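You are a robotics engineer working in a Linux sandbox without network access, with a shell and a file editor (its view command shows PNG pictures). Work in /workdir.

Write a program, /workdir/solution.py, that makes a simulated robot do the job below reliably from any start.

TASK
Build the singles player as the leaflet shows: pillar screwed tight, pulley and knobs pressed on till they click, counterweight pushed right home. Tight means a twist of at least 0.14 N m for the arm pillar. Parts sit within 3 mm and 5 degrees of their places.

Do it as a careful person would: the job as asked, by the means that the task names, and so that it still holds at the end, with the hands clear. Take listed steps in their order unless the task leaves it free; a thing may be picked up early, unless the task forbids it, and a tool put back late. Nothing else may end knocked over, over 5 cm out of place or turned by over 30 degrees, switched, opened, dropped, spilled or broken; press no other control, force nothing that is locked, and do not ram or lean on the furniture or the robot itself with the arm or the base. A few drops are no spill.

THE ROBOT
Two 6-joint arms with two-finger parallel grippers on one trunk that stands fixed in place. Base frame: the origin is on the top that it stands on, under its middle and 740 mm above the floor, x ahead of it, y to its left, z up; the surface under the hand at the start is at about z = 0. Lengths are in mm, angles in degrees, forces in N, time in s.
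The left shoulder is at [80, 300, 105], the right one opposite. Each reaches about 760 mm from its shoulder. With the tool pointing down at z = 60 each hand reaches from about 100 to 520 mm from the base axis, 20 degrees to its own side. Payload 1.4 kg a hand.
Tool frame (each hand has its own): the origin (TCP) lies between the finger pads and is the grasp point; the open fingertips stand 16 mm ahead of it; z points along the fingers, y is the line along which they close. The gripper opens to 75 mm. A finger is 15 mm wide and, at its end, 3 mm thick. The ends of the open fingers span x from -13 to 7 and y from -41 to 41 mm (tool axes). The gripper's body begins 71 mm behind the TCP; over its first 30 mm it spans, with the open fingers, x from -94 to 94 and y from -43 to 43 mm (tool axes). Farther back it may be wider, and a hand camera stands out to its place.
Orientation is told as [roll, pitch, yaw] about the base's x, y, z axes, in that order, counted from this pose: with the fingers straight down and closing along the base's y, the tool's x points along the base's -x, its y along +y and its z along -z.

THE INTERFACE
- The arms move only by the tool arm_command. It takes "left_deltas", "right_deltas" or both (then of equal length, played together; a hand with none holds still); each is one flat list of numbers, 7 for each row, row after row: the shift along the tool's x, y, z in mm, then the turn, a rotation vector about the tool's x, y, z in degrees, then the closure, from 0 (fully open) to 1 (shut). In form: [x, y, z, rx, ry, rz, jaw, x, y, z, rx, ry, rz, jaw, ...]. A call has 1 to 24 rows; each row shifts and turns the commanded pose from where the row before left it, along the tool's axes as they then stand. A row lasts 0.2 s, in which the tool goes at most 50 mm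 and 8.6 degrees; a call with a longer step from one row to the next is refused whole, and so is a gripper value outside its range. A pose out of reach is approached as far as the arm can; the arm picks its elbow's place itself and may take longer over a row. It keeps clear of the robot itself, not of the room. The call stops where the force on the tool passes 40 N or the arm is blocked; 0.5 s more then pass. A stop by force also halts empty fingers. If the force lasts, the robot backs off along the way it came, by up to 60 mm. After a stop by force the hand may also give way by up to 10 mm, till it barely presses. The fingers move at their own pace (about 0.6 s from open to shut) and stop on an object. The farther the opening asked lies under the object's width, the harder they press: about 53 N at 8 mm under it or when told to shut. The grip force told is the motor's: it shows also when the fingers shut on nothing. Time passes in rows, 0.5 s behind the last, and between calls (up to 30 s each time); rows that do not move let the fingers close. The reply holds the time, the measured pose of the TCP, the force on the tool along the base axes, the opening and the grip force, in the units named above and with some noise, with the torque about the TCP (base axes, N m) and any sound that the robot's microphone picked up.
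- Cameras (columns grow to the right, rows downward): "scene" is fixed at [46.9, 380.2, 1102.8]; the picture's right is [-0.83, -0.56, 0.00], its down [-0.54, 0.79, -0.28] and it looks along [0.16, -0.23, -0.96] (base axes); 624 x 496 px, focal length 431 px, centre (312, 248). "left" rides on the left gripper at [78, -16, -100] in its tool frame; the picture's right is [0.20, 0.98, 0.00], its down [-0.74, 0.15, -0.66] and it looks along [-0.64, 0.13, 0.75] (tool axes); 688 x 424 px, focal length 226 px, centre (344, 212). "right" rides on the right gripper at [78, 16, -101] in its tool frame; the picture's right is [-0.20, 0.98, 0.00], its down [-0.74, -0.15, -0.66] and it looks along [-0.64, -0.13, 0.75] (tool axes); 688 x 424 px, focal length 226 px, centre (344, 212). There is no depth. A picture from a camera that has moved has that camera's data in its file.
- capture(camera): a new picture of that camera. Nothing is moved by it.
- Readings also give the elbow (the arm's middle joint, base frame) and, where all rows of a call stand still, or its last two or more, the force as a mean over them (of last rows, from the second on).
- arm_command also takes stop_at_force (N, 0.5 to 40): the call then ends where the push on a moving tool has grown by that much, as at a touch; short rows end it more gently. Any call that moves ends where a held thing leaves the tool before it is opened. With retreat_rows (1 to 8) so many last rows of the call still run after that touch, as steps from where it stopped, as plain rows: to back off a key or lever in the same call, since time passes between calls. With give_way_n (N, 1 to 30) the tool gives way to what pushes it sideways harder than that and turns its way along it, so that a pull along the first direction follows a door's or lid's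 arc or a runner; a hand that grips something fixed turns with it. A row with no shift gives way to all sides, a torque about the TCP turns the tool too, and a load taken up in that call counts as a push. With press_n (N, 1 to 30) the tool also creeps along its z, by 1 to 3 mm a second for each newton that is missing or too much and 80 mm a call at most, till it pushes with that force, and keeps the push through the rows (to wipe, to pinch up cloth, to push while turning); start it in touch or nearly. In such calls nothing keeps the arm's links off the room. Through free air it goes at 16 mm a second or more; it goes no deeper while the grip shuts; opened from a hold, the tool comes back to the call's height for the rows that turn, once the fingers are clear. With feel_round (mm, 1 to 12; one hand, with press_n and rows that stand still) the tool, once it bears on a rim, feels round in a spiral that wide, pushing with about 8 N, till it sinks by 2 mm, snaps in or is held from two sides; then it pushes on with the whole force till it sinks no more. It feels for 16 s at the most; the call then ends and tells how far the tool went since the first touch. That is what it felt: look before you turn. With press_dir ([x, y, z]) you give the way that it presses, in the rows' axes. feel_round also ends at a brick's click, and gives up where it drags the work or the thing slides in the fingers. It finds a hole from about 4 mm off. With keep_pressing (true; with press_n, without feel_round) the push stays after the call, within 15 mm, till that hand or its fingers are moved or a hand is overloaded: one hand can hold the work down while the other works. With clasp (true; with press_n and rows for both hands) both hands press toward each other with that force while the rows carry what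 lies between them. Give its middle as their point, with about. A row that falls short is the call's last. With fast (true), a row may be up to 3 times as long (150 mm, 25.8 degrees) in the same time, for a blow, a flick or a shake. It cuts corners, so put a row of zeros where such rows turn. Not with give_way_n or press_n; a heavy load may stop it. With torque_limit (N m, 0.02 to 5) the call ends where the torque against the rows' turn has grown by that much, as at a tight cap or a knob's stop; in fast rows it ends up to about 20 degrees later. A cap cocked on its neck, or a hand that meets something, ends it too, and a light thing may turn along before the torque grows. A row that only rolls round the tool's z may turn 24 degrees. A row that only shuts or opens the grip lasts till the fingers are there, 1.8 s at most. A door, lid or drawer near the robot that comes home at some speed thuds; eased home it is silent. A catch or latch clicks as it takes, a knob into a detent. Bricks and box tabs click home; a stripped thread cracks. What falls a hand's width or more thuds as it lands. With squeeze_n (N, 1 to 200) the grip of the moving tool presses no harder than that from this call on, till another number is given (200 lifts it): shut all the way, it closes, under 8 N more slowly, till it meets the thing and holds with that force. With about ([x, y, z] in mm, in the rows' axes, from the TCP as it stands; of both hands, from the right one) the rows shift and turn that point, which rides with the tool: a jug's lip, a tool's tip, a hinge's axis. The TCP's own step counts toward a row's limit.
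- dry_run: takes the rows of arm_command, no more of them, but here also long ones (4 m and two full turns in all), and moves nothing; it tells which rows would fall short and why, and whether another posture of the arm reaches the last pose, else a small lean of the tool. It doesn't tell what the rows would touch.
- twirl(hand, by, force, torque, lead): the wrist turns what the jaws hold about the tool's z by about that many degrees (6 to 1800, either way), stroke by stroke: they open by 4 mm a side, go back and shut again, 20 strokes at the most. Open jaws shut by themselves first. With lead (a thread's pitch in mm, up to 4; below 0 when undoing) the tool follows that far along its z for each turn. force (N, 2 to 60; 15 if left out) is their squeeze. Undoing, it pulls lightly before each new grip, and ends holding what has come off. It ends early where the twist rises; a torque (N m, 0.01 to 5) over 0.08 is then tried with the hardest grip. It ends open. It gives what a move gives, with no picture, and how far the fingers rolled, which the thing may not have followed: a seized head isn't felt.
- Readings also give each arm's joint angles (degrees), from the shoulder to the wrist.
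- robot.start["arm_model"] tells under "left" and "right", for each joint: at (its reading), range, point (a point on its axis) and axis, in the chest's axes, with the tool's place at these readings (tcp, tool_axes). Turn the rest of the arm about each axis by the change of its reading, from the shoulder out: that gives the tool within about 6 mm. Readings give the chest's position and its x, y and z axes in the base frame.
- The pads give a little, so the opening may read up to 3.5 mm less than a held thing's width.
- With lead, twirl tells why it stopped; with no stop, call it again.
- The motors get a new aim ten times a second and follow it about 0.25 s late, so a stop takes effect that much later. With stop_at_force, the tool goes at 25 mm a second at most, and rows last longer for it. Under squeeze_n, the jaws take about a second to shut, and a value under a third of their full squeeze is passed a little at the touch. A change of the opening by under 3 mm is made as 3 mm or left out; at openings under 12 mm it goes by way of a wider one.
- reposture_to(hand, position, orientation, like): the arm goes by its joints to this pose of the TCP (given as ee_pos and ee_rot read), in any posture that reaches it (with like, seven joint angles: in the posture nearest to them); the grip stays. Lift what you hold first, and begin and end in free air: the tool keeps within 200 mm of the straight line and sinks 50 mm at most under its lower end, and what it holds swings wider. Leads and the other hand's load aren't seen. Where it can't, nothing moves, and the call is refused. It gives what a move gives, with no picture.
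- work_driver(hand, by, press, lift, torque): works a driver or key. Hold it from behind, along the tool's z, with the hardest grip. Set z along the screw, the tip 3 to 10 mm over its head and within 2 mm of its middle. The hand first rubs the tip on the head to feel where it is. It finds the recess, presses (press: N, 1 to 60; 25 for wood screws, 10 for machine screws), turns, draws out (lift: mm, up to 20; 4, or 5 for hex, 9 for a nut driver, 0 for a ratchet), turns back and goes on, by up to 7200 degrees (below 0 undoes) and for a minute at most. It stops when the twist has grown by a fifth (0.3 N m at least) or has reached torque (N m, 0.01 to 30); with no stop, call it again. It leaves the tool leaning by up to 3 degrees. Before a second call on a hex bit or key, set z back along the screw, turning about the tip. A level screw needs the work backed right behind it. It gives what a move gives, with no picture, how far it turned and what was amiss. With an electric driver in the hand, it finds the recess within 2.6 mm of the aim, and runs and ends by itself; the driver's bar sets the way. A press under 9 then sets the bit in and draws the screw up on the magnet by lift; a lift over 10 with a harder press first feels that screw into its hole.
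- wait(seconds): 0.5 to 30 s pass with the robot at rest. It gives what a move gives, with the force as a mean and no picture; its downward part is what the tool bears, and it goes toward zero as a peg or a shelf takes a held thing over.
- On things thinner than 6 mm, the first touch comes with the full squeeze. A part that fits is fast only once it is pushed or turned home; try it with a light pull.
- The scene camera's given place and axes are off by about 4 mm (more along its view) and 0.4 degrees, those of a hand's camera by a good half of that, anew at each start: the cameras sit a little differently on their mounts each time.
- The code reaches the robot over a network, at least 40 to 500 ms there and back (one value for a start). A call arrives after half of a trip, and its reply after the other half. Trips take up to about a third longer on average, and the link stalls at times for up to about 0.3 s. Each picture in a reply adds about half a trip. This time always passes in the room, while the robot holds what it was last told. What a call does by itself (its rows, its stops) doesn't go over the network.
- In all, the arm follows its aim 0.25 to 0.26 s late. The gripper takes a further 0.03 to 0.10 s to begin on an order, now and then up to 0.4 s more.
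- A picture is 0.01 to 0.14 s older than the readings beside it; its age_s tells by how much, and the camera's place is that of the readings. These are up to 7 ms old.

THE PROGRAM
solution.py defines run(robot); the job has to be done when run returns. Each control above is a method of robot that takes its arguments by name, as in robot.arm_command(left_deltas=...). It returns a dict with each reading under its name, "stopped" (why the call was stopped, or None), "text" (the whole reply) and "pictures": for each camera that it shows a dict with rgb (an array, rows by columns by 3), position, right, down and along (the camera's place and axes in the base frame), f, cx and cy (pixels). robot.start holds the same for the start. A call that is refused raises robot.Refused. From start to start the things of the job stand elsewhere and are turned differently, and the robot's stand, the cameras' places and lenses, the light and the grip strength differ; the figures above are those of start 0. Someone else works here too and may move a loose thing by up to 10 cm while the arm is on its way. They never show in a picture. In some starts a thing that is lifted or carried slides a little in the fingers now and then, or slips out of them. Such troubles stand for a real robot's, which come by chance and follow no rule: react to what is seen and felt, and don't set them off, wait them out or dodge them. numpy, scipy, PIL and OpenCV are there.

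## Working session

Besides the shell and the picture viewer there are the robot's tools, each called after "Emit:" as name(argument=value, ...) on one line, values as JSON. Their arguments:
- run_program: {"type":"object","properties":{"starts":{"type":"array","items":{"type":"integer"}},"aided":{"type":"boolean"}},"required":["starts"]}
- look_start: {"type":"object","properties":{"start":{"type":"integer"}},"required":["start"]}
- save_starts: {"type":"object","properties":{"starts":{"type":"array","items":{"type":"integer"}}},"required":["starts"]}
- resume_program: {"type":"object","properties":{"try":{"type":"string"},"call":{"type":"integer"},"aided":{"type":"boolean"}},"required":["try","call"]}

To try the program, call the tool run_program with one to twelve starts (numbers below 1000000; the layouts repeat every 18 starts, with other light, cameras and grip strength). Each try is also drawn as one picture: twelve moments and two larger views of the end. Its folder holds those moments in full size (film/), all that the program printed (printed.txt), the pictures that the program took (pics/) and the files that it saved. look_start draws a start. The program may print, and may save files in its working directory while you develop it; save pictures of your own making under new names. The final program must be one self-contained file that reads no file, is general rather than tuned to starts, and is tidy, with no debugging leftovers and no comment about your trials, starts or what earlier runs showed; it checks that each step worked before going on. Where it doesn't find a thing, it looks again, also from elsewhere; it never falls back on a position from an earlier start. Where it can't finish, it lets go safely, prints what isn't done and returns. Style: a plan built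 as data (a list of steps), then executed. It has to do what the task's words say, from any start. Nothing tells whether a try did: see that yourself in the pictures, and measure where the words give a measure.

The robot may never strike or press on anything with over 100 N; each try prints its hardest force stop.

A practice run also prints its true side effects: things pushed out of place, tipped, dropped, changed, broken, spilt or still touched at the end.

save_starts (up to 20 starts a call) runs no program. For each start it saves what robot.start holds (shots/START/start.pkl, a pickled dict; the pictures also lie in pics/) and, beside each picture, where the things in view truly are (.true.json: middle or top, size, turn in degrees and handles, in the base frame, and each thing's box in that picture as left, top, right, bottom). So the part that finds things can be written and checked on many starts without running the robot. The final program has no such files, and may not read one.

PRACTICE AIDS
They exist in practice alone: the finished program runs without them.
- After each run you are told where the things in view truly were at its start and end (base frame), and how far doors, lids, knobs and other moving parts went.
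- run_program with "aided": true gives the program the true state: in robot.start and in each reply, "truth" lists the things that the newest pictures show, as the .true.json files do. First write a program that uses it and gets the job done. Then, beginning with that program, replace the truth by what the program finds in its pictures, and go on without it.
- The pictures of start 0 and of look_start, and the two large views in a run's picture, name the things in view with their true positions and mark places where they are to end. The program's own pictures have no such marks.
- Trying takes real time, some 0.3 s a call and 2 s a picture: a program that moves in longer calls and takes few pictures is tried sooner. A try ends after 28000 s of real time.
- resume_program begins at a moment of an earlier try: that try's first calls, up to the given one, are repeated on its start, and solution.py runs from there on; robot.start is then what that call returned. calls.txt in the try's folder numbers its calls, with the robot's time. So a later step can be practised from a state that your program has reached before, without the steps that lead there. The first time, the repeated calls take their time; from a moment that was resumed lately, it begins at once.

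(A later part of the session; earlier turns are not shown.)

```bash
cd /workdir; cat src/c_sight.py src/d_arm.py
```

```text
# ---------------------------------------------------------------- pictures and model fitting

COARSE = (7, 5, 3.5, 2.3, 1.5, 1, .7, .6)       # how far off, in pixels, an edge is looked for, round by round
FINE = COARSE[2:]
SUPPORT = attrgetter('support')

# Colours as log(red / green), log(blue / green) and log(brightness / the mat's), with how far each strays.
COLOURS = {'table': ((.14, -.32, .1), (.055, .075, .28)),
           'blue': ((-.17, .17, 0), (.035, .035, .35)),
           'brown': ((.33, -.26, -.45), (.06, .08, .3)),
           'white': ((.02, -.04, .55), (.04, .06, .2)),
           'grey': ((-.01, 0, .05), (.05, .07, .28)),
           'black': ((-.02, .04, -1.1), (.07, .1, .4)),
           'red': ((1.05, -.07, -.25), (.25, .12, .35)),
           'orange': ((.65, -.58, -.1), (.12, .14, .35)),
           'yellow': ((.2, -1.15, -.2), (.12, .33, .55)),
           'cream': ((.06, -.22, .38), (.03, .05, .17))}
NAMES = list(COLOURS)
MISTAKEN = {('grey', 'white'): 1, ('grey', 'cream'): .5, ('grey', 'black'): .2, ('cream', 'white'): .9,
            ('cream', 'grey'): .3, ('black', 'grey'): .2, ('red', 'orange'): .3, ('orange', 'red'): .3}   # true, seen
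LIKENESS = np.array([[MISTAKEN.get((true, seen), true == seen) for true in NAMES] for seen in NAMES], np.float32)


class Camera:
    """One of the robot's cameras; the mat's blue in its first pictures sets its white balance."""

    def __init__(self, robot, name):
        self.robot, self.name = robot, name
        self.samples = []       # tones from where the mat is to be expected

    def capture(self):
        view = View(self.robot.capture(camera=self.name)['pictures'][self.name])
        view.names = self.colour_names(view)
        return view

    def mat_tone(self, view, tones):
        """How the mat looks to this camera: it is the bluest thing on the table in front of the robot."""
        if len(self.samples) < 12:
            v, u = np.mgrid[:view.size[1]:6, :view.size[0]:6].reshape(2, -1)
            rays = view.rays(np.c_[u, v])
            spots = view.eye - rays * view.eye[2] / np.minimum(rays[:, 2:], -.01)
            self.samples.append(tones[v, u][(abs(spots[:, :2] - (355, 0)) < (150, 550)).all(1)])
        samples = np.vstack(self.samples)
        blueness = samples[:, 1] - samples[:, 0]
        return np.median(samples[blueness > np.percentile(blueness, 95) - .12], axis=0)

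    def colour_names(self, view):
        """The nearest of COLOURS for each pixel."""
        smooth = cv2.GaussianBlur(view.rgb.astype(np.float32), (0, 0), .6) + 4
        r, g, b = np.log(smooth).transpose(2, 0, 1)
        tones = np.dstack([r - g, b - g, np.log(smooth.mean(2))])
        tones -= np.float32(self.mat_tone(view, tones) - COLOURS['blue'][0])
        misses = [np.square(norm((tones - np.float32(mean)) / np.float32(stray))) + 2 * np.log(stray).sum()
                  for mean, stray in COLOURS.values()]
        return np.where(smooth.min(2) > 224, NAMES.index('white'), np.argmin(misses, axis=0)).astype(np.uint8)


def camera_pose(picture):
    T = shift(*picture['position'])
    T[:3, :3] = Rotation.from_matrix(np.c_[picture['right'], picture['down'], picture['along']]).as_matrix()
    return T


class View:
    """A picture with its camera's pose and the parts of the robot that screen it."""

    def __init__(self, picture):
        self.rgb, self.T = picture['rgb'], camera_pose(picture)
        self.lab = cv2.cvtColor(self.rgb.astype(np.float32) / 255, cv2.COLOR_RGB2Lab)
        self.focal, self.centre = picture['f'], np.array([picture['cx'], picture['cy']]) - .5
        self.size = np.array(self.rgb.shape[1::-1])
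        self.names, self.screens = None, []

    @property
    def eye(self):
        return self.T[:3, 3]

    def pixels(self, points):
        p = unmove(self.T, points)
        return self.centre + self.focal * p[..., :2] / np.maximum(p[..., 2:], 1e-3)

    def rays(self, pixels):
        flat = (pixels - self.centre) / self.focal
        return np.concatenate([flat, np.ones_like(flat[..., :1])], -1) @ self.T[:3, :3].T

    def sees(self, points, screens=(), own=()):
        pixels = self.pixels(points)
        seen = np.flatnonzero(((pixels > 3) & (pixels < self.size - 4)).all(1))
        for solids, grow in ((own, 0), ([*self.screens, *screens], 1.3)):
            for solid in self.in_line(solids, points[seen]):
                seen = seen[~solid.hides(self.eye, points[seen], grow)]
        return np.bincount(seen, minlength=len(points)) > 0

    def in_line(self, solids, points):
        """Those solids that may lie between the eye and the points."""
        if not len(solids) or not len(points):
            return []
        to = np.array([solid.centre for solid in solids]) - self.eye
        middle = points.mean(0)
        ray = middle - self.eye
        share = np.clip(to @ ray / (ray @ ray), 0, 1)
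        near = norm(to - share[:, None] * ray) < norm(points - middle).max() + 2 + np.array([s.radius for s in solids])
        return itertools.compress(solids, near)

    def evidence(self, colour, against, stride):
        """Far points behind a grid of pixels, with +1 where the colour shows and -1 where it plainly doesn't."""
        v, u = np.mgrid[stride // 2:self.size[1]:stride, stride // 2:self.size[0]:stride].reshape(2, -1)
        names = self.names[v, u]
        votes = 1. * (names == NAMES.index(colour)) - np.isin(names, [NAMES.index(name) for name in against])
        far = self.eye + 3000 * self.rays(np.c_[u, v])
        on_table = TABLE.hides(self.eye, far) | (colour == 'white')
        keep = (votes != 0) & on_table & self.sees(self.eye + (far - self.eye) * .3)
        return far[keep], votes[keep]

    def contrast(self, solids, screens):
        """How much more the solids' colours show inside their outline than round it; None if they are out of sight."""
        dots = dots_of(solids)
        corners = self.pixels(dots)
        low, high = np.clip([corners.min(0) - 9, corners.max(0) + 9], 0, self.size - 1).astype(int)
        stride = int(np.sqrt(np.prod(high - low)) / 45) + 1
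        v, u = np.mgrid[low[1]:high[1]:stride, low[0]:high[0]:stride].reshape(2, -1)
        rays, likeness = unit(self.rays(np.c_[u, v])), LIKENESS[self.names[v, u]]
        near, far = self.eye + rays * norm(dots.mean(0) - self.eye), self.eye + 3000 * rays
        inside, close, around = (np.array([solid.hides(self.eye, far, grow) for solid in solids]) for grow in (-1, 2, 7))
        own = np.array([likeness[:, NAMES.index(solid.colour)] for solid in solids])
        shown = inside.any(0) & self.sees(near, screens)
        beside = around.any(0) & ~close.any(0) & self.sees(near)
        if shown.sum() < max(8, .3 * inside.any(0).sum()) or beside.sum() < 8:
            return None
        return (own * inside).max(0)[shown].mean() - (own * around).max(0)[beside].mean()

    def steps(self, pixels, along, across, reach):
        """Where the colour steps, looking across an edge from each pixel, and how much each step counts."""
        offsets = np.arange(-reach - 1, reach + 1.01, .5)
        grid = pixels[:, None] + offsets[:, None] * across[:, None]
        colours = sum(cv2.remap(self.lab, np.float32(grid + side * along[:, None]), None, cv2.INTER_CUBIC,
                                borderMode=cv2.BORDER_REPLICATE) for side in (-1, 0, 1)) / 3
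        slope = norm((colours[:, 2:] - colours[:, :-2]) * (1, 1.5, 1.5))
        before, here, after = slope[:, :-2], slope[:, 1:-1], slope[:, 2:]
        peak = (here >= before) & (here > after) & (here > 1.5)
        where = offsets[2:-2] + peak * .25 * (before - after) / np.minimum(before - 2 * here + after, -1e-6)
        return where, peak * here ** 2.5 / (here ** 2 + 36)


@dataclass
class Fit:
    pose: np.ndarray
    support: float      # the share of the model's visible edges that the pictures show
    count: int          # how many points of its edges were in view
    info: np.ndarray    # how firmly the pictures fix the pose


def fit(views, solids, X, spread, about=None, rounds=COARSE, screens=(), swell=1e-4):
    """Moves a model from the pose X till its edges lie on those in the pictures.

    `spread` tells how far it may shift and turn along the axes of the frame `about`,
    and `swell` by what share the thing may look larger or smaller than its model.
    """
    about = shift(*move(X, solids[0].middle)) if about is None else about
    prior, total, change = np.diag(1 / np.square([*spread, swell])), np.zeros(7), np.zeros(7)
    for blur in rounds:
        found, model = [], placed(solids, X)
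        for view in views:
            points, ways = (np.vstack(a) for a in zip(*(solid.edges(view.eye) for solid in model)))
            seen = view.sees(points, screens, model)
            if seen.sum() < 5:
                continue
            points, pixels = points[seen], view.pixels(points[seen])
            along = unit(view.pixels(points + .1 * ways[seen]) - pixels)
            across = np.c_[-along[:, 1], along[:, 0]]
            p = unmove(view.T, points)
            pull = np.c_[across, -(across * p[:, :2]).sum(1) / p[:, 2]] * view.focal / p[:, 2:]
            pull = pull @ view.T[:3, :3].T
            growth = (pull * (points - move(X, solids[0].middle))).sum(1)
            pull = pull @ about[:3, :3]
            found.append((np.c_[pull, np.radians(np.cross(unmove(about, points), pull)), growth],
                          *view.steps(pixels, along, across, np.ceil(2.5 * blur))))
        if not found:
            return Fit(X, 0., 0, np.zeros((6, 6)))
        J, where, worth = (np.vstack(a) for a in zip(*found))
        change[:6] = 0
        for _ in range(4):
            weights = worth * np.exp(-.5 * np.square((where - (J @ change)[:, None]) / blur))
            mass = weights.sum(1)
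            sure = mass / (mass + .5)
            weighted = J.T * sure / (4 * blur ** 2)
            misses = (weights * where).sum(1) / (mass + 1e-9)
            change = np.linalg.solve(weighted @ J + prior, weighted @ misses - prior @ total)
        total[:6] += change[:6]
        X = about @ twist(change[:6]) @ inv(about) @ X
    return Fit(X, sure.mean(), len(sure), (weighted @ J)[:6, :6])


def best_of(score, start, spread, rounds=9, tries=50):
    """Where the score is highest, by a shrinking random search."""
    random = np.random.default_rng(0)
    best, spread = np.array([start], float), np.array(spread, float)
    for _ in range(rounds):
        guesses = np.vstack([best, best.mean(0) + spread * random.normal(size=(tries, len(spread)))])
        best = guesses[np.argsort([-score(guess) for guess in guesses])[:8]]
        spread = .4 * spread + .6 * best.std(0)
    return best[0]


# ---------------------------------------------------------------- the arms

LOW = np.array([-148., -88, 22, -88, 2, -118])
HIGH = np.array([173., 118, 175, 88, 178, 118])
PLAY = np.array([.3, .7, .47, .34, .35, .4])       # how far friction lets each joint trail its command
STIFFNESS = np.array([80., 80, 80, 10, 10, 10])    # of the joints, in N m a radian
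# How an arm differs from its readings: joint offsets, the sag of three joints, the shift and tilt of its foot.
USUAL_ERRORS = np.array([0, 0, .2, 0, 0, 0, .43, .13, .45, 0, 0, 0, -.1, -.7])
ERROR_SPREAD = np.array([1, 1, 1, 4, 3, 3, .2, .25, .3, 15, 10, 5, .5, .6])
PARKED = np.array([-50., -25, 100, 75, 90, 0])
FLEX = .2           # mm a newton that the arm bends without its readings telling
OPEN = 75.
GRIPPER = shift(-44, 0, -166.3) @ ry(180)

FINGER = np.array([(7.5, 0, 15.5), (-4, 0, 15.5), (-18, 0, 0), (-45, 0, -36), (-60, 0, -65), (8, 0, -65),
                   (7.5, 3, 15.5), (-4, 3, 15.5), (7.5, 7.6, -10), (8, 25, -55), (8, 25, -70), (-60, 25, -65)])
FINGERS = [Solid(FINGER * (1, side, 1)) for side in (1, -1)]
HAND = [Box((-94, -50, -105), (10, 50, -68), step=50), Box((-82, -38, -205), (-6, 38, -105), step=50)]
CAMERA_BODY = np.array([(x, y, z) for x in (62, 94) for y in (-33, 1) for z in (-84, -120)]
                       + [(0, y, z) for y in (-10, 10) for z in (-118, -145)])
LINKS = [rod(50, -105, 45), Box((-36, -40, 30), (36, 40, 300), step=50),
         Solid([(x, y, z) for y in (-42, 42) for x, z in ((-38, -36), (-38, 96), (40, -36), (280, 25), (280, 96))]),
         Solid([(x, y, z) for y in (-42, 42)
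                for x, z in ((-40, -105), (-40, 30), (40, 30), (90, -36), (90, -110))])]

# Edges of the left gripper's two fingers that its camera sees, as from the finger's inner face.
FINGER_EDGES = {-1: [((6.8, -2.1, 14.7), (6, -7.1, -11.2)), ((6, -7.1, -11.2), (7.2, -24.5, -55.5)),
                     ((7.8, -24.7, -62.3), (8, -4.8, -62.3)), ((-3.1, .9, 13.6), (-21.1, .7, -10.3)),
                     ((-21.1, .7, -10.3), (-40.3, .7, -52.6))],
                1: [((6.7, 2.5, 14.7), (5.9, 7.7, -10)), ((5.9, 7.7, -10), (7.3, 23.4, -53.3)),
                    ((6.6, -.7, 14.1), (7.4, 2.6, -54.2)), ((-18.7, .5, .6), (-43.1, .5, -33.8)),
                    ((7.8, -29.9, -64.2), (7.8, 22.1, -64.1))]}


class Wires(Solid):
    """Lines that show in a picture but screen nothing."""

    def hides(self, eye, points, grow=0.):
        return np.zeros(len(points), bool)


def fingers(width):
    return [finger.moved(shift(y=side * width / 2)) for finger, side in zip(FINGERS, (1, -1))]


def read_pose(position, orientation):
    return shift(*position) @ rz(orientation[2]) @ ry(orientation[1]) @ rx(orientation[0]) @ ry(180)


class Arm:
    """One arm: its kinematics as read and as calibrated, and moves that allow for its soft joints."""

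    def __init__(self, robot, name):
        self.robot, self.name, self.side = robot, name, 1 if name == 'left' else -1
        self.camera, self.camera_body = Camera(robot, name), Solid(CAMERA_BODY * (1, self.side, 1))
        self.errors = USUAL_ERRORS
        self.droop = np.zeros(6)        # the middle of each joint's play
        self.strain = np.zeros(6)       # how far the command leads each joint for the sake of a push
        self.jaw, self.heard = OPEN, ''
        self.take(robot.start)
        self.aim, self.home = self.frames(self.q)[-1], self.q
        self.rated_mount = self.mount = inv(self.aim) @ camera_pose(robot.start['pictures'][name])

    # Kinematics

    def frames(self, q):
        """The links' poses and the tool's, going by the readings alone."""
        foot = shift(60, 300 * self.side, 105) @ rz(-self.side * q[0])
        upper = foot @ shift(20) @ ry(q[1])
        fore = upper @ shift(z=264) @ ry(q[2] - 90)
        wrist = fore @ shift(245, 0, 60) @ ry(q[3] - 90)
        tool = wrist @ shift(z=-74) @ rx(self.side * (q[4] - 90)) @ rz(self.side * q[5]) @ GRIPPER
        return foot, upper, fore, wrist, tool

    def joints(self, T):
        """The inverse of frames; beyond the arm's length the elbow is straight."""
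        T = T @ inv(GRIPPER)
        wrist = T[:3, 3] - (60, 300 * self.side, 105)
        azimuth = heading(wrist)
        M = rz(-azimuth) @ T
        pitch = np.arctan2(M[0, 2], M[2, 2])
        angles = self.elbow(norm(wrist[:2]) - 20 + 74 * np.sin(pitch), wrist[2] + 74 * np.cos(pitch))
        return np.array([-self.side * azimuth, *angles, np.degrees(pitch) - sum(angles) + 180,
                         90 - self.side * np.degrees(np.arcsin(M[1, 2])), self.side * heading(M[1, 1::-1])])

    @staticmethod
    def elbow(out, up):
        """The shoulder's and the elbow's angle that put the forearm's end there."""
        fore = np.hypot(245, 60)
        cosine = np.clip((out ** 2 + up ** 2 - 264 ** 2 - fore ** 2) / (2 * 264 * fore), -1, 1)
        bend = np.arccos(cosine)
        return np.degrees([np.arctan2(out, up) - np.arctan2(fore * np.sin(bend), 264 + fore * cosine),
                           bend + np.arctan2(60, 245)])

    def offsets(self, q, errors):
        """How far the joints truly stand from their readings."""
        upper, fore, hand = np.radians(np.cumsum(q[1:4]) - (0, 90, 180))
        wrist = -1.04 * np.sin(hand)
        elbow = .1 * wrist + .44 * np.cos(fore) + .11 * np.sin(fore)
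        return errors[:6] + np.r_[0, errors[6:9] * (elbow + .8 * np.sin(upper), elbow, wrist), 0, 0]

    def footing(self, errors):
        return shift(60, 300 * self.side) @ twist(np.r_[errors[9:], 0]) @ shift(-60, -300 * self.side)

    def tool(self, q=None, errors=None):
        """Where the tool truly is."""
        q, errors = self.q if q is None else q, self.errors if errors is None else errors
        return self.footing(errors) @ self.frames(q + self.offsets(q, errors))[-1]

    def solve(self, T, spare=1.5):
        """The readings at which the tool truly is at T, or None if that is too near a joint's limit."""
        true = self.joints(inv(self.footing(self.errors)) @ T)
        q = true - self.offsets(true - self.errors[:6], self.errors)
        return q if (q > LOW + spare).all() and (q < HIGH - spare).all() else None

    def body(self, q=None, width=None):
        """The solids of the hand, and those of the links."""
        q = self.q if q is None else q
        *links, tool = self.footing(self.errors) @ self.frames(q + self.offsets(q, self.errors))
        hand = placed([*fingers(self.width if width is None else width), *HAND, self.camera_body], tool)
        return hand, [link.moved(T) for link, T in zip(LINKS, links)]

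    # Commands

    def take(self, reply):
        self.q = self.joints(read_pose(reply[self.name + '_ee_pos'], reply[self.name + '_ee_rot']))
        self.width, self.force = reply[self.name + '_width'], np.array(reply[self.name + '_force'])
        self.torque = np.array(reply[self.name + '_torque'])
        self.stopped, self.text = reply['stopped'], reply['text']
        self.heard += self.text

    def resign(self):
        """Gives up the commanded pose for the one that was reached, as the robot does after a stop."""
        self.aim, self.strain = self.frames(self.q)[-1], np.zeros(6)

    def send(self, aims, **options):
        """Commands these poses of the tool, in the readings' terms, one a row."""
        rows = []
        for aim in aims:
            step = untwist(inv(self.aim) @ aim)
            for left in range(int(max(norm(step[:3]) / 49, norm(step[3:]) / 8.4)) + 1, 0, -1):
                step = untwist(inv(self.aim) @ aim) / left
                rows.append([*step, 1 - self.jaw / OPEN])
                self.aim = self.aim @ twist(step)
        for i in range(0, len(rows), 24):
            self.take(self.robot.arm_command(**{self.name + '_deltas': np.ravel(rows[i:i + 24]).tolist()}, **options))
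            if self.stopped or 'out of reach' in self.text:
                self.resign() if self.stopped else self.recentre()
                return False
        return True

    def allows(self, path, last):
        """Whether the robot, which keeps well clear of itself, would go through the path's last postures."""
        picks = np.unique(np.linspace(0, len(path) - 1, 20).round().astype(int))
        aims = [self.aim, *(self.frames(path[i])[-1] for i in picks)]
        rows = [[*untwist(inv(a) @ b), 1 - self.jaw / OPEN] for a, b in zip(aims, aims[1:])]
        try:
            text = self.robot.dry_run(**{self.name + '_deltas': np.ravel(rows).tolist()})['text']
        except self.robot.Refused:
            return True
        short = re.search(r'short: row ([\d, ]+)', text)
        return not short or picks[int(re.findall(r'\d+', short[1])[-1]) - 1] < len(path) - last

    def cramped(self, q):
        """Whether the hand comes near the arm's own foot or the mast."""
        hand, links = self.body(q, OPEN)
        return Obstacles(links[:2] + STAND[:3]).room(hand, 36, 36) < 36

    def drive(self, path, strain=None, **options):
        """Takes the joints along a path, leading each by its play and, in touch, by the strain that it is to bear."""
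        lead, at = np.clip(self.joints(self.aim) - self.q + self.droop - self.strain, -PLAY, PLAY) - self.droop, self.q
        self.strain = np.zeros(6) if strain is None else strain
        way, run, aims = np.zeros(6), np.zeros(6), []
        for q in path:
            moving = abs(q - at) > .04
            now = np.where(moving, np.sign(q - at), way)
            run = np.where(now == way, run, 0) + moving * abs(q - at)
            lead = np.where(moving, now * PLAY - self.droop, lead)
            way, at = now, np.where(moving, q, at)
            aims.append(self.frames(np.clip(at + lead + self.strain, LOW + .2, HIGH - .2))[-1])
        done = self.send(aims, **options)
        if done and strain is None:
            self.droop += .4 * (run > .8) * (self.q - self.joints(self.aim) + way * PLAY - self.droop)
        return done

    def nudge(self, goal):
        """A small correction, made with the joints that can make it most exactly."""
        now = self.tool()
        lead = self.joints(self.aim) - self.q + self.droop
        J = np.array([untwist(inv(now) @ self.tool(self.q + row)) for row in np.eye(6)]).T
        scale = np.array([1, 1, 1, .6, .6, .8])
        J, miss = J * scale[:, None], untwist(inv(now) @ goal) * scale
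        best = None
        for used in itertools.product((0, 1), repeat=6):
            A = J * used
            change = np.linalg.solve(A.T @ A + .3 * np.eye(6), A.T @ miss)
            doubt = np.where(lead * np.sign(change) > .3 * PLAY, .1, .2)
            cost = np.square(miss - A @ change).sum() + np.square(A * doubt).sum()
            if best is None or cost < best[0]:
                best = cost, change
        way = np.sign(best[1])
        lead = np.where(way == 0, np.clip(lead, -.5 * PLAY, .5 * PLAY), way * np.maximum(lead * way, .65 * PLAY))
        if not self.send([self.frames(np.clip(self.q + best[1] + lead - self.droop, LOW + .2, HIGH - .2))[-1]]):
            raise Trouble(f'the {self.name} arm was stopped')

    def straight(self, goal, start=None, step=20.):
        """The joints' path for a straight move, or None if it leaves the arm's reach."""
        start = self.tool() if start is None else start
        v, swing = untwist(inv(start) @ goal), abs(self.joints(goal) - self.joints(start)).max()
        n = int(max(norm(v[:3]) / step, norm(v[3:]) / 5, swing / 3.5)) + 1
        path = [self.solve(start @ twist(v * t), .3) for t in np.r_[np.arange(1, n) / n, 1 - .2 / n, 1]]
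        return None if any(q is None for q in path) else path

    def strain_for(self, force):
        """How far the command must lead each joint for the tool to push with that force."""
        levers = np.array([self.tool(self.q + row)[:3, 3] for row in np.eye(6)]) - self.tool()[:3, 3]
        return np.degrees(np.degrees(levers / 1000) @ force / STIFFNESS)

    def glide(self, goal, step=20., force=None):
        """Moves the tool straight to the goal, pushing there with the force if one is given."""
        path = self.straight(goal, step=step)
        if path is None:
            raise Trouble(f'the {self.name} arm cannot reach there')
        if not self.drive(path, None if force is None else self.strain_for(force)) and force is None:
            raise Trouble(f'the {self.name} arm was stopped')

    def settle(self, goal, within):
        """Corrects the tool's pose in free air till it is within so many mm of the goal."""
        for _ in range(5):
            miss = untwist(inv(goal) @ self.tool())
            if norm(miss[:3]) < within and norm(miss[3:]) < 1.2:
                break
            self.nudge(goal)

    def creep(self, goal, way, until):
        """Steps along `way`, closely on the line to the goal, till that is `until` mm off. Tells if it got there."""
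        stalls, was = 0, np.inf
        for _ in range(14):
            miss = (goal - self.tool())[:3, 3]
            short = miss @ way
            if short < until + .6:
                return True
            stalls, was = stalls + 1 if was - short < .3 else 0, short
            if stalls > 2:
                break
            stride = 1.7 if norm(miss - short * way) < .8 else .7
            self.nudge(shift(*way * (stride - short)) @ goal)
        return False

    def push(self, goal, way, most, beyond=1.5):
        """Goes on along `way` till it is past the goal, hears a snap or pushes with `most`.

        The tool keeps the goal's orientation but follows whatever guides it sideways. Gives how far it stays short.
        """
        force, was = 0., None
        for _ in range(25):
            at = self.tool()[:3, 3]
            short = (goal[:3, 3] - at) @ way + FLEX * force
            if was is not None:
                force = max(0., force + .7 * (stride - was + short))
                if short < -beyond or force > most or self.stopped or self.snapped:
                    break
            stride, was = np.clip(short + 3, 5, 5 if was is None else 9), short
            self.glide(shift(*at + stride * way - goal[:3, 3]) @ goal, 4, force * way)
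        return short

    @property
    def snapped(self):
        return bool(re.search(r'heard:.*(snap|click)', self.heard))

    def ease(self):
        """Ends a push where the tool stands."""
        self.drive([self.q] * 2, np.zeros(6))

    def recentre(self):
        """Makes the present pose the commanded one, after a call that has moved the command by itself."""
        roll, pitch, yaw = Rotation.from_matrix((self.frames(self.q)[-1] @ ry(180))[:3, :3]).as_euler('xyz', degrees=True)
        self.resign()
        self.take(self.robot.reposture_to(hand=self.name, position=self.aim[:3, 3].tolist(), orientation=[roll, pitch, yaw]))

    def grip(self, width, **options):
        self.jaw = float(np.clip(width, 0, OPEN))
        self.send([self.aim], **options)

    # The hand's camera

    def look(self, beside):
        """Takes a picture; if the arm has stirred since it was last read, it waits and takes another."""
        for _ in range(4):
            view = self.camera.capture()
            if norm(view.eye - (self.frames(self.q)[-1] @ self.rated_mount)[:3, 3]) < 3:
                break
            self.take(self.robot.wait(seconds=.5))
        view.arm, view.q, view.width, view.beside = self, self.q, self.width, beside
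        self.aim_view(view)
        return view

    def aim_view(self, view):
        hand, links = self.body(view.q, view.width)
        view.T, view.screens = self.tool(view.q) @ self.mount, hand[:-1] + links[:2] + view.beside

    def find_mount(self, views):
        """Measures how the camera sits on the hand, from the open fingers in its pictures."""
        lines = [(np.array(line) + (0, side * OPEN / 2, 0)) * (1, self.side, 1)
                 for side, edges in FINGER_EDGES.items() for line in edges]
        views = [copy.copy(view) for view in views]
        for view in views:
            view.T, view.screens = self.rated_mount, []
        wires = [Wires(np.vstack(lines), lines=lines, step=2.5)]
        fits = [fit(views, wires, shift(x, y), (2.5, 2.5, 2.5, .2, .2, .2), self.rated_mount, FINE)
                for x in (-2.5, 2.5) for y in (-2, 2)]
        self.mount = inv(max(fits, key=SUPPORT).pose) @ self.rated_mount
```

```bash
cd /workdir; cat src/e_cell.py src/f_find.py
```

```text
# ---------------------------------------------------------------- the work cell: what stands where, and ways through it

FLAT = (12, 12, .01, .01, .01, 3)       # the spread for a thing that lies level at a known height
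GROUND = ('table', 'blue')
Sighting = namedtuple('Sighting', 'view name pose weight support')


def joint_path(arm, stations, step, swing):
    """Joint angles from station to station, slowing down at each."""
    path = []
    for a, b in zip(stations, stations[1:]):
        points = np.array([arm.frames(a + (b - a) * t)[-1][:3, 3] for t in np.linspace(0, 1, 4)])
        n = int(max(norm(np.diff(points, axis=0)).sum() / step, norm(b - a) / swing)) + 2
        t = np.arange(1, n + 1) / n
        path += list(a + (b - a) * (t - .12 * np.sin(2 * np.pi * t))[:, None])
    return path


def raised(arm, q, lift):
    """A posture like q with the hand higher; it draws in and tips outward as the joints demand."""
    foot, _, _, wrist, _ = arm.frames(q)
    out, _, up = unmove(foot, wrist[:3, 3]) + (-20, 0, lift)
    angles = arm.elbow(min(out, np.sqrt(max(500 ** 2 - up ** 2, 0))), up)
    return np.clip(np.r_[q[0], angles, q[1:4].sum() - angles.sum(), q[4:]], LOW + 2, HIGH - 2)


class Cell:
    def __init__(self, robot):
        self.robot = robot
        self.arms = [Arm(robot, 'left'), Arm(robot, 'right')]
        self.mat = self.plinth = self.leaflet = None
        self.loose = {}         # where the parts lie that are not built in
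        self.built = []         # the steps that are done
        self.views = []         # the pictures that serve the calibration
        self.random = np.random.default_rng(0)

    def other(self, arm):
        return self.arms[arm is self.arms[0]]

    def assembly(self):
        return [solid for step in self.built for solid in placed(step.part.solids, self.plinth @ step.seat)]

    def fixtures(self):
        return [*placed(PLINTH, self.plinth), *self.assembly(), *placed(CRADLE, self.mat),
                *placed(LEAFLET, self.leaflet), *STAND]

    def things(self, but=None):
        """The solids of all that stands on the mat and the table."""
        return self.fixtures() + [solid for part, X in self.loose.items() if part is not but
                                  for solid in placed(part.solids, X)]

    def on_mat(self, points):
        """How far inside the mat's edge these points lie."""
        beyond = abs(unmove(self.mat, points)[..., :2]) - MAT[0].posts[0]
        return MAT[0].rounded - norm(np.maximum(beyond, 0)) - np.minimum(beyond.max(-1), 0)

    def ground(self, points):
        """The height of what a thing would rest on, at or under these points."""
        spots = np.asarray(points) * (1, 1, 0)
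        return np.select([PLINTH[0].moved(self.plinth).gap(spots + 30 * UP) < 0,
                          CRADLE[0].moved(self.mat).gap(spots + 10 * UP) < 0, self.on_mat(spots) > 0],
                         [PLINTH_TOP, CRADLE_BED, MAT_TOP])

    def laid(self, part, attitude, spot):
        """The part's pose if it rests in that attitude with its middle over the spot."""
        X = shift(*spot[:2] - part.middle(attitude)[:2]) @ attitude
        return shift(z=float(self.ground(part.middle(X))) - part.lowest(X)) @ X

    def propped(self, part, X):
        """The pose in which the part, tipping downhill from X, leans on whatever stands higher under it."""
        for _ in range(2):
            dots = dots_of(placed(part.solids, X))
            middle, floor = dots.mean(0), self.ground(dots)
            if np.ptp(floor) == 0:
                break
            plane = np.c_[np.ones(len(dots)), (dots - middle)[:, :2]]
            lift, *slope = linprog([1, *-5 * unit(floor @ plane[:, 1:])], -plane, dots[:, 2] - floor,
                                   bounds=[(None, None), (-.7, .7), (-.7, .7)]).x
            tip = twist([0, 0, lift, *np.degrees(np.arctan([slope[1], -slope[0], 0]))])
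            X = shift(*middle) @ tip @ shift(*-middle) @ X
        return X

    def lies_flat(self, part, X, margin):
        """Whether the part keeps that far from the mat's edge."""
        inside = self.on_mat(dots_of(placed(part.solids, X)))
        return inside.min() > margin or inside.max() < -margin

    def obstacles(self, arm, but=None, parked=False):
        hand, links = self.other(arm).body(PARKED if parked else None)
        return Obstacles([TABLE, *placed(MAT, self.mat), *self.things(but), *hand, *links])

    def room(self, arm, q, obstacles, enough, load=(), width=None):
        """The least gap between the arm, with what it holds, and all else."""
        hand, links = arm.body(q, width)
        movers = hand + placed(load, arm.tool(q))
        least = obstacles.room(movers + links[1:], enough)
        return least if least < 0 else Obstacles(links[:2]).room(movers, least)

    def route(self, arm, goal, load=(), margin=14.):
        """Stations in joint space that lead to the goal clear of everything."""
        obstacles, ends = self.obstacles(arm), (arm.q, goal)
        spots = [arm.tool(q)[:3, 3] for q in ends]
        snug = [self.room(arm, q, obstacles, margin, load) - 1.5 for q in ends]

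        def free(stations, margin):
            path = joint_path(arm, stations, 9, 2.5)
            for i in np.argsort(np.arange(len(path)) % 5, kind='stable'):
                at = arm.tool(path[i])[:3, 3]
                need = min(margin, *(gap + max(0, norm(at - spot) - 35) / 4 for gap, spot in zip(snug, spots)))
                if self.room(arm, path[i], obstacles, need, load) < need:
                    return False
            return not any(arm.cramped(q) for q in path[::3]) or arm.allows(path, len(path) - 2)

        def arches():
            for lift in (0, 20, 45, 80, 130, 190):
                top = max(spot[2] for spot in spots) + lift
                for lifts in ((lift, lift), [top - spot[2] for spot in spots]):
                    yield [arm.q, *(raised(arm, q, up) for q, up in zip(ends, lifts) if up > 1), goal]

        def detours():
            for _ in range(60):
                first, last = (raised(arm, q, self.random.uniform(20, 200)) for q in ends)
                between = self.random.normal(np.r_[(first[0] + last[0]) / 2, PARKED[1:]], (15, 15, 20, 15, 20, 50))
                yield [arm.q, first, np.clip(between, LOW + 3, HIGH - 3), last, goal]

        for ways, share in ((arches, 1), (arches, .6), (detours, .6), (arches, .3), (detours, .3)):
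            for stations in ways():
                if free(stations, margin * share):
                    return stations
        raise Trouble(f'the {arm.name} arm finds no free way')

    def travel(self, arm, goal, load=(), margin=14.):
        if not arm.drive(joint_path(arm, self.route(arm, goal, load, margin), 36, 7)):
            raise Trouble(f'the {arm.name} arm was stopped on its way')

    def park(self, arm):
        if abs(arm.q - PARKED).max() > 3:
            self.travel(arm, PARKED)

    def look(self, arm):
        return arm.look(sum(self.other(arm).body(), []))

    def overview(self):
        view = Camera(self.robot, 'scene').capture()
        view.screens = [solid for arm in self.arms for solid in sum(arm.body(), [])]
        return view

    # Finding the big things

    def find_flat(self, views, solids, against, z, spread, turns):
        """Where a big thing of one colour lies, from the patch of that colour."""
        proofs = [(view.eye, *view.evidence(solids[0].colour, against, 7)) for view in views]
        spots = np.vstack([eye + (far - eye)[votes > 0] * ((z - eye[2]) / (far[votes > 0, 2:] - eye[2]))
                           for eye, far, votes in proofs])
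        if len(spots) < 20:
            raise Trouble(f'nothing {solids[0].colour} is in sight')

        def score(v):
            solid = solids[0].moved(shift(v[0], v[1], z) @ rz(v[2]))
            return sum(votes[solid.hides(eye, far)].sum() for eye, far, votes in proofs)

        x, y, yaw = max((best_of(score, (*np.median(spots, axis=0)[:2], yaw), spread) for yaw in turns), key=score)
        return shift(x, y, z) @ rz(yaw)

    def find_leaflet(self, views):
        proofs = [(view.eye, *view.evidence('white', GROUND + ('black',), 9)) for view in views]

        def pose(v):
            return levelled(self.mat, 0) @ shift(183 + np.clip(v[0], -25, 25), v[1]) @ rz(np.clip(v[2], -5, 5))

        def score(v):
            solid = LEAFLET[0].moved(pose(v))
            return sum(votes[solid.hides(eye, far)].sum() for eye, far, votes in proofs)

        self.leaflet = pose(best_of(score, (0, 0, 0), (5, 70, 1))) @ shift(-6)     # rather too near than too far

    def get_bearings(self):
        """Lifts the arms, looks about, and finds the mat, the plinth and the leaflet roughly."""
        for arm in self.arms:
            arm.drive(joint_path(arm, [arm.q, raised(arm, arm.q, 90), np.r_[arm.q[0], PARKED[1:]]], 36, 7))
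        for azimuth in (35, -5, PARKED[0]):
            for arm in self.arms:
                arm.drive(joint_path(arm, [arm.q, np.r_[azimuth, PARKED[1:]]], 36, 7))
                self.views.append(self.look(arm))
        views = [*self.views, self.overview()]
        self.mat = self.find_flat(views, MAT, ['table'], MAT_TOP, (25, 70, 4), (0,))
        self.plinth = self.find_flat(views, PLINTH, GROUND, PLINTH_TOP, (30, 30, 20), (0, 60, 120))
        self.find_leaflet(views)

    # Calibration

    def lookouts(self, arm):
        """Many postures that keep the hand high, each with its camera's pose."""
        found = []
        for q in self.random.uniform((-110, -45, 50, 25, 50, -112), (110, 45, 130, 85, 130, 112), (9000, 6)):
            tool = arm.tool(q)
            camera = tool @ arm.mount
            if 140 < tool[2, 3] < 300 and tool[2, 2] < -.65 and camera[2, 2] < -.45 and camera[2, 3] > 200:
                found.append((q, camera))
        return found

    @staticmethod
    def in_frame(camera, points):
        """Which points a hand's camera at that pose has in its picture, past the gripper."""
        p = unmove(camera, points)
        across, down = abs(p[..., 0]) / np.maximum(p[..., 2], 1), p[..., 1] / np.maximum(p[..., 2], 1)
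        return (across < 1.4) & (abs(down) < .86) & ((down < -.15) | (across > .9))

    def calibration_postures(self, arm, count):
        """Postures as unlike as can be that all show the plinth from nearby."""
        corners = move(self.plinth, [(x, y, 0) for x in (-125, 0, 125) for y in (-100, 0, 100)])
        rated = sorted(self.lookouts(arm), key=lambda pair: norm(pair[1][:3, 3] - self.plinth[:3, 3])
                       - 45 * self.in_frame(pair[1], corners).sum())
        obstacles = self.obstacles(arm, parked=True)
        pool = np.array(list(itertools.islice(
            (q for q, _ in rated if self.room(arm, q, obstacles, 45) >= 45), 150)))
        chosen = [pool[0]]
        while len(chosen) < count:
            apart = [norm((pool - q) / (1.5, 1, 1, 1, 1, 3)) for q in chosen]
            chosen.append(pool[np.argmax(np.min(apart, axis=0))])
        return sorted(chosen, key=lambda q: q[5])

    def sighting(self, view, name, rough):
        """The plinth's or the mat's pose in a picture's own frame, with the weight that it deserves."""
        solids, X = {'plinth': (PLINTH, self.plinth), 'mat': (MAT, self.mat)}[name]
        screens = placed(PLINTH[:1] * (name == 'mat'), self.plinth) + placed(LEAFLET, self.leaflet) + STAND
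        if rough:
            far, votes = view.evidence('brown', GROUND, 9)

            def tried(v, X=X):
                return view.T @ twist(np.r_[0, 0, 0, v[:3]]) @ inv(view.T) @ shift(*v[3:5]) @ X @ rz(v[5])

            usual = np.array([3, 3, 3, 12, 12, 4])
            X = tried(best_of(lambda v: votes[solids[0].moved(tried(v)).hides(view.eye, far)].sum()
                              - np.square(v / usual).sum(), 0 * usual, usual))
        spread = (12, 12, 12, 2, 2, 2) if rough else (5, 5, 5, 1, 1, 1)
        seen = fit([view], solids, X, spread, view.T, screens=screens)
        scatter = np.linalg.inv(seen.info + 1e-5 * np.eye(6)) + np.diag(np.repeat((.5, .15), 3) ** 2)
        return Sighting(view, name, inv(view.T) @ seen.pose, np.linalg.cholesky(np.linalg.inv(scatter)).T,
                        seen.support * (seen.count > 60))

    def adjust(self, sightings):
        """Finds the arms' errors and the plinth's and mat's places that explain the sightings best."""
        sightings = [seen for seen in sightings if seen.support > .45]
        if len({seen.view.arm for seen in sightings}) < 2:
            raise Trouble('the plinth was not seen well enough')

        def unpack(x):
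            return ({arm: x[14 * i:14 * i + 14] for i, arm in enumerate(self.arms)},
                    {'plinth': shift(*x[28:30], PLINTH_TOP) @ rz(x[30]), 'mat': shift(*x[31:33], MAT_TOP) @ rz(x[33])})

        def misses(x):
            errors, marks = unpack(x)
            out = [weight @ untwist(inv(view.arm.tool(view.q, errors[view.arm]) @ view.arm.mount)
                                    @ marks[name] @ inv(pose)) for view, name, pose, weight, _ in sightings]
            out = [miss / np.sqrt(1 + norm(miss) / 6) for miss in out]
            for arm in self.arms:
                drift = arm.tool(arm.home, errors[arm]) - arm.frames(arm.home)[-1]
                out += [(errors[arm] - USUAL_ERRORS) / ERROR_SPREAD, drift[:3, 3] / 4]
            return np.concatenate(out)

        start = np.concatenate([*(arm.errors for arm in self.arms),
                                *((X[0, 3], X[1, 3], heading(X[:, 0])) for X in (self.plinth, self.mat))])
        errors, marks = unpack(least_squares(misses, start, x_scale='jac', ftol=1e-4).x)
        self.plinth, self.mat = marks['plinth'], marks['mat']
        for arm in self.arms:
            arm.errors = errors[arm]
        for view in self.views:
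            view.arm.aim_view(view)

    def calibrate(self):
        for arm in self.arms:
            for q in self.calibration_postures(arm, 6):
                self.travel(arm, q, margin=40)
                self.views.append(self.look(arm))
            self.travel(arm, PARKED, margin=40)
        self.work_out_errors()

    def work_out_errors(self):
        for arm in self.arms:
            arm.find_mount([view for view in self.views if view.arm is arm])
        for view in self.views:
            view.arm.aim_view(view)
        either_way = []
        for self.plinth in (self.plinth, self.plinth @ rz(180)):
            either_way.append((self.plinth, [self.sighting(view, 'plinth', True) for view in self.views]))
        self.plinth, sightings = max(either_way, key=lambda way: sum(seen.support for seen in way[1]))
        self.adjust(sightings)
        self.mat = self.find_flat(self.views[::2], MAT, ['table'], MAT_TOP, (25, 70, 4), (0,))
        self.mat = fit(self.views[::2], MAT, self.mat, FLAT, screens=self.things()).pose
        self.find_leaflet(self.views)
        for _ in range(2):
            self.adjust([self.sighting(view, name, False) for view in self.views for name in ('plinth', 'mat')])


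# ---------------------------------------------------------------- finding the loose parts

SEARCH_ORDER = [PLATTER, TONE_ARM, HUB, ADAPTER, IDLER, BEARING, VOLUME_KNOB, SPEED_KNOB, PULLEY, REST, WEIGHT, PILLAR]
Pattern = namedtuple('Pattern', 'ways steps levels colours weights')
Find = namedtuple('Find', 'merit pose support')
MERIT = attrgetter('merit')
PLAUSIBLE, SURE = .56, .77      # merits of a find


class Chart:
    """The colours that the pictures agree on, on a grid at two heights over the ground."""
    PITCH, LEVELS = 2.5, (4., 12.)

    def __init__(self, cell, views, spots):
        self.corner = spots.min(0)[:2] - 110
        counts = ((np.ptp(spots, axis=0)[:2] + 220) / self.PITCH).astype(int)
        flat = self.corner + self.PITCH * np.moveaxis(np.indices(counts), 0, -1)
        floor = np.dstack([flat, cell.ground(np.dstack([flat, 0 * flat[..., 0]]))])
        self.points = np.array([floor + level * UP for level in self.LEVELS])
        points, screens = self.points.reshape(-1, 3), cell.fixtures()
        votes = np.zeros((len(points), len(NAMES)), np.float32)
        on_table = (abs(points[:, 1] - cell.mat[1, 3]) < TABLE_END) & (points[:, 0] > -55)
        for view in views:
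            near = np.flatnonzero(on_table & (norm(points - view.eye) < 600))
            near = near[view.sees(points[near], screens)]
            u, v = view.pixels(points[near]).round().astype(int).T
            votes[near, view.names[v, u]] += np.square(300 / norm(points[near] - view.eye))
        self.shares = (votes @ LIKENESS / (votes.sum(1, keepdims=True) + .1)).reshape(*self.points.shape[:3], -1)

    def blank(self, solids):
        """Wipes out what these solids account for."""
        for solid in solids:
            near = norm(self.points - solid.centre) < solid.radius + 4
            near[near] = solid.gap(self.points[near]) < 4
            self.shares[near] = 0

    def pattern(self, part, attitude):
        """Points in the part, which count for it, and points round it, which count against it."""
        solids = placed(part.solids, shift(*-part.middle(attitude)[:2], -part.lowest(attitude)) @ attitude)
        reach = norm(dots_of(solids)[:, :2]).max() + 8
        grid = np.array(list(itertools.product(*[np.arange(-reach, reach, 2.)] * 2, self.LEVELS)))
        gaps = np.array([solid.gap(grid) for solid in solids])
        colours = np.array([NAMES.index(solid.colour) for solid in solids])[gaps.argmin(0)]
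        zones, present, rows = ((gaps.min(0) < -1, 1), (abs(gaps.min(0) - 5.5) < 2, -.7)), np.unique(colours), []
        for colour, (where, weight) in itertools.product(present, zones):
            points = np.random.default_rng(0).permutation(grid[where & (colours == colour)])[:80]
            rows += [(x, y, self.LEVELS.index(z), colour, weight / len(points) / len(present)) for x, y, z in points]
        rows = np.array(rows)
        turns = [rz(yaw) for yaw in part.yaws(attitude, 5 if part.folds else 15)]
        steps = np.array([np.round(rows[:, :2] @ T[:2, :2].T / self.PITCH) for T in turns]).astype(int)
        return Pattern([T @ attitude for T in turns], steps, *rows[:, 2:4].T.astype(int), rows[:, 4])

    def rough_match(self, pattern):
        """How well the pattern matches at each cell, on average over its turns."""
        reach, match = abs(pattern.steps).max(), 0
        for level, colour in set(zip(pattern.levels, pattern.colours)):
            own = (pattern.levels == level) & (pattern.colours == colour)
            kernel = np.zeros((2 * reach + 1,) * 2, np.float32)
            np.add.at(kernel, tuple(np.moveaxis(pattern.steps[:, own] + reach, -1, 0)), pattern.weights[own])
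            match += cv2.filter2D(self.shares[level, ..., colour], -1, kernel, borderType=cv2.BORDER_CONSTANT)
        return match / len(pattern.ways)

    def best_turns(self, pattern, cells):
        """The turns of the pattern that match best at any of these cells, as (score, attitude, spot)."""
        at = np.clip(cells[:, None] + pattern.steps[:, None], 0, np.array(self.shares.shape[1:3]) - 1)
        scores = self.shares[pattern.levels, at[..., 0], at[..., 1], pattern.colours] @ pattern.weights
        best = scores.max(1)
        tops = [k for k in np.argsort(-best) if best[k] >= max(best[k - 1], best[(k + 1) % len(best)])][:3]
        return [(best[k], pattern.ways[k], self.corner + self.PITCH * cells[scores[k].argmax()]) for k in tops]

    def guesses(self, part):
        """The likeliest places of the part, each as a list of the attitudes and spots to try there."""
        patterns = [self.pattern(part, attitude) for attitude in part.attitudes()]
        match = np.max([self.rough_match(pattern) for pattern in patterns], axis=0)
        peaks = np.argwhere((match == cv2.dilate(match, np.ones((11, 11)))) & (match > max(.02, .3 * match.max())))
        around, places = np.array(list(itertools.product(range(-3, 4), repeat=2))), []
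        for peak in sorted(peaks, key=lambda peak: -match[tuple(peak)])[:30]:
            options = [option for pattern in patterns for option in self.best_turns(pattern, peak + around)]
            top = max(score for score, _, _ in options)
            places.append((top, [(way, spot) for score, way, spot in options if score > .7 * top]))
        return [options for top, options in sorted(places, key=lambda place: -place[0]) if top > .1]


class Finder(Cell):
    def open_spots(self):
        """A grid over the table, where a part might lie."""
        spots = np.array(list(itertools.product(range(-50, 560, 30), range(-570, 571, 30), [0.])))
        spots += np.c_[0 * spots[:, 0], self.mat[1, 3] + 0 * spots[:, 0], 0 * spots[:, 0]]
        spots[:, 2] = self.ground(spots) + 10
        return spots[np.min([solid.gap(spots) for solid in self.fixtures()], axis=0) > 6]

    def clearness(self, arm, q, spots):
        """How well the arm's camera shows each spot from that posture, from 0 to 1."""
        camera = arm.tool(q) @ arm.mount
        rays = unmove(camera, spots)
        steep = (camera[2, 3] - spots[:, 2]) / norm(rays)
        worth = self.in_frame(camera, spots) * np.minimum(330 / norm(rays) * np.minimum(steep + .3, 1), 1) ** 3
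        seen = np.flatnonzero(worth > .1)
        for solid in [*placed(PLINTH[:1], self.plinth), *STAND[:3], *arm.body(q)[1][:2], self.other(arm).body(PARKED)[1][0]]:
            worth[seen] *= ~solid.hides(camera[:3, 3], spots[seen], 8)
        return worth

    def survey(self, spots, known=()):
        """Takes pictures till each spot has been seen well from two places, counting the known ones."""
        lack = 1.3 - sum(self.clearness(view.arm, view.q, spots) for view in known) * np.ones(len(spots))
        offers = [(arm, q, self.clearness(arm, q, spots)) for arm in self.arms for q, _ in self.lookouts(arm)]
        obstacles, chosen = {arm: self.obstacles(arm, parked=True) for arm in self.arms}, []
        while len(chosen) < 14:
            gains = [np.minimum(worth, np.maximum(lack, 0)) @ np.maximum(lack, 0) for _, _, worth in offers]
            if max(gains) < min(1.5, len(spots) / 20):
                break
            arm, q, worth = offers.pop(np.argmax(gains))
            if self.room(arm, q, obstacles[arm], 45) >= 45 and not arm.cramped(q):
                chosen.append((arm, q))
                lack -= worth
        views = []
        for arm in self.arms:
            for q in sorted((q for own, q in chosen if own is arm), key=lambda q: q[0]):
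                self.park(self.other(arm))
                self.travel(arm, q, margin=40)
                views.append(self.look(arm))
        return views

    def refind_plinth(self):
        """Finds the plinth after it has been moved."""
        was = self.plinth
        views = self.survey(move(was, [(x, y, 12) for x in range(-210, 211, 60) for y in range(-180, 181, 60)]))
        rough = self.find_flat(views, PLINTH, GROUND, PLINTH_TOP, (30, 30, 20), heading(was[:, 0]) + np.r_[-60, 0, 60])
        model = PLINTH + placed(self.assembly(), inv(was))
        self.plinth = max((fit(views, model, rough @ rz(yaw), FLAT) for yaw in (0, 180)), key=SUPPORT).pose

    def rated(self, views, part, seen, screens):
        """A fit's merit, by the part's edges and by its colours."""
        contrasts = [view.contrast(placed(part.solids, seen.pose), screens) for view in views]
        contrasts = [value for value in contrasts if value is not None]
        return .65 * seen.support + .35 * np.mean(contrasts) if contrasts and seen.count >= 40 else 0.

    def settled(self, views, part, attitude, spot, rounds):
        """The part's best fit near the spot, lying flat or leaning off an edge."""
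        X, screens = self.laid(part, attitude, spot), self.things(part)
        seen, start = fit(views, part.solids, X, (6, 6, .5, .05, .05, 10), None, rounds, screens, .02), X
        for Y in (self.propped(part, Y) for Y in (X, seen.pose)):
            if norm(Y[2, :3] - X[2, :3]) > .02:
                leaning = fit(views, part.solids, Y, (6, 6, 2.5, 6, 6, 10), None, rounds, screens, .02)
                seen, start = (leaning, Y) if leaning.support > seen.support + .04 else (seen, start)
        merit = self.rated(views, part, seen, screens) - .03 * (X[2, 2] < .5)
        return Find(merit, shift(z=part.lowest(start) - part.lowest(seen.pose)) @ seen.pose, seen.support)

    def find(self, part, views, chart):
        """The best of the fits at the places that the chart suggests; the weight is first looked for in its cradle."""
        best = Find(0., None, 0.)
        cradle = [(levelled(self.mat, 0) @ ry(90), move(self.mat, CRADLE[0].centre))]
        for place in [cradle] * (part is WEIGHT) + chart.guesses(part):
            middle = part.middle(self.laid(part, *place[0]))
            showing = [view for view in views if view.sees(middle[None], self.things())[0]]
            nearest = sorted(showing, key=lambda view: norm(view.eye - middle))[:4]
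            best = max(best, *(self.settled(nearest, part, *guess, COARSE[2:6]) for guess in place), key=MERIT)
            if best.merit > (PLAUSIBLE if place is cradle else SURE):
                break
        return best

    def seek(self, parts, around=None, known=()):
        """Looks for these parts, the large ones first: round the given point, and then all over the table."""
        for reach in [160] * (around is not None) + [None]:
            spots = self.open_spots()
            spots = spots[norm(spots - around * (1, 1, 0)) < reach] if reach else spots
            views, known = [*known, *self.survey(spots, known)], ()
            chart = Chart(self, views, spots)
            chart.blank([solid for part, X in self.loose.items() for solid in placed(part.solids, X)])
            for part in sorted(parts, key=SEARCH_ORDER.index):
                merit, X, _ = self.find(part, views, chart)
                if merit > PLAUSIBLE:
                    self.loose[part] = X
                    chart.blank(placed(part.solids, X))
            parts = [part for part in parts if part not in self.loose]
            if not parts:
                break

    def study(self, view, part):
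        """Corrects a loose part's pose by a close picture."""
        X = self.loose[part]
        attitude, spot = untilted(X), part.middle(X)
        best = self.settled([view], part, attitude, spot, COARSE)
        for ways, wanted in (([attitude], 1 if part is REST else SURE), (part.attitudes(), SURE - .08)):
            if best.merit < wanted:
                best = max(best, *(self.settled([view], part, rz(yaw) @ way, spot, COARSE)
                                   for way in ways for yaw in part.yaws(way, 30)), key=MERIT)
        if best.merit < PLAUSIBLE and (best.support < .6 or best.merit < .4):      # shiny metal shows little colour
            raise Astray(f'the {part.name} is not where it was')
        self.loose[part] = best.pose
```

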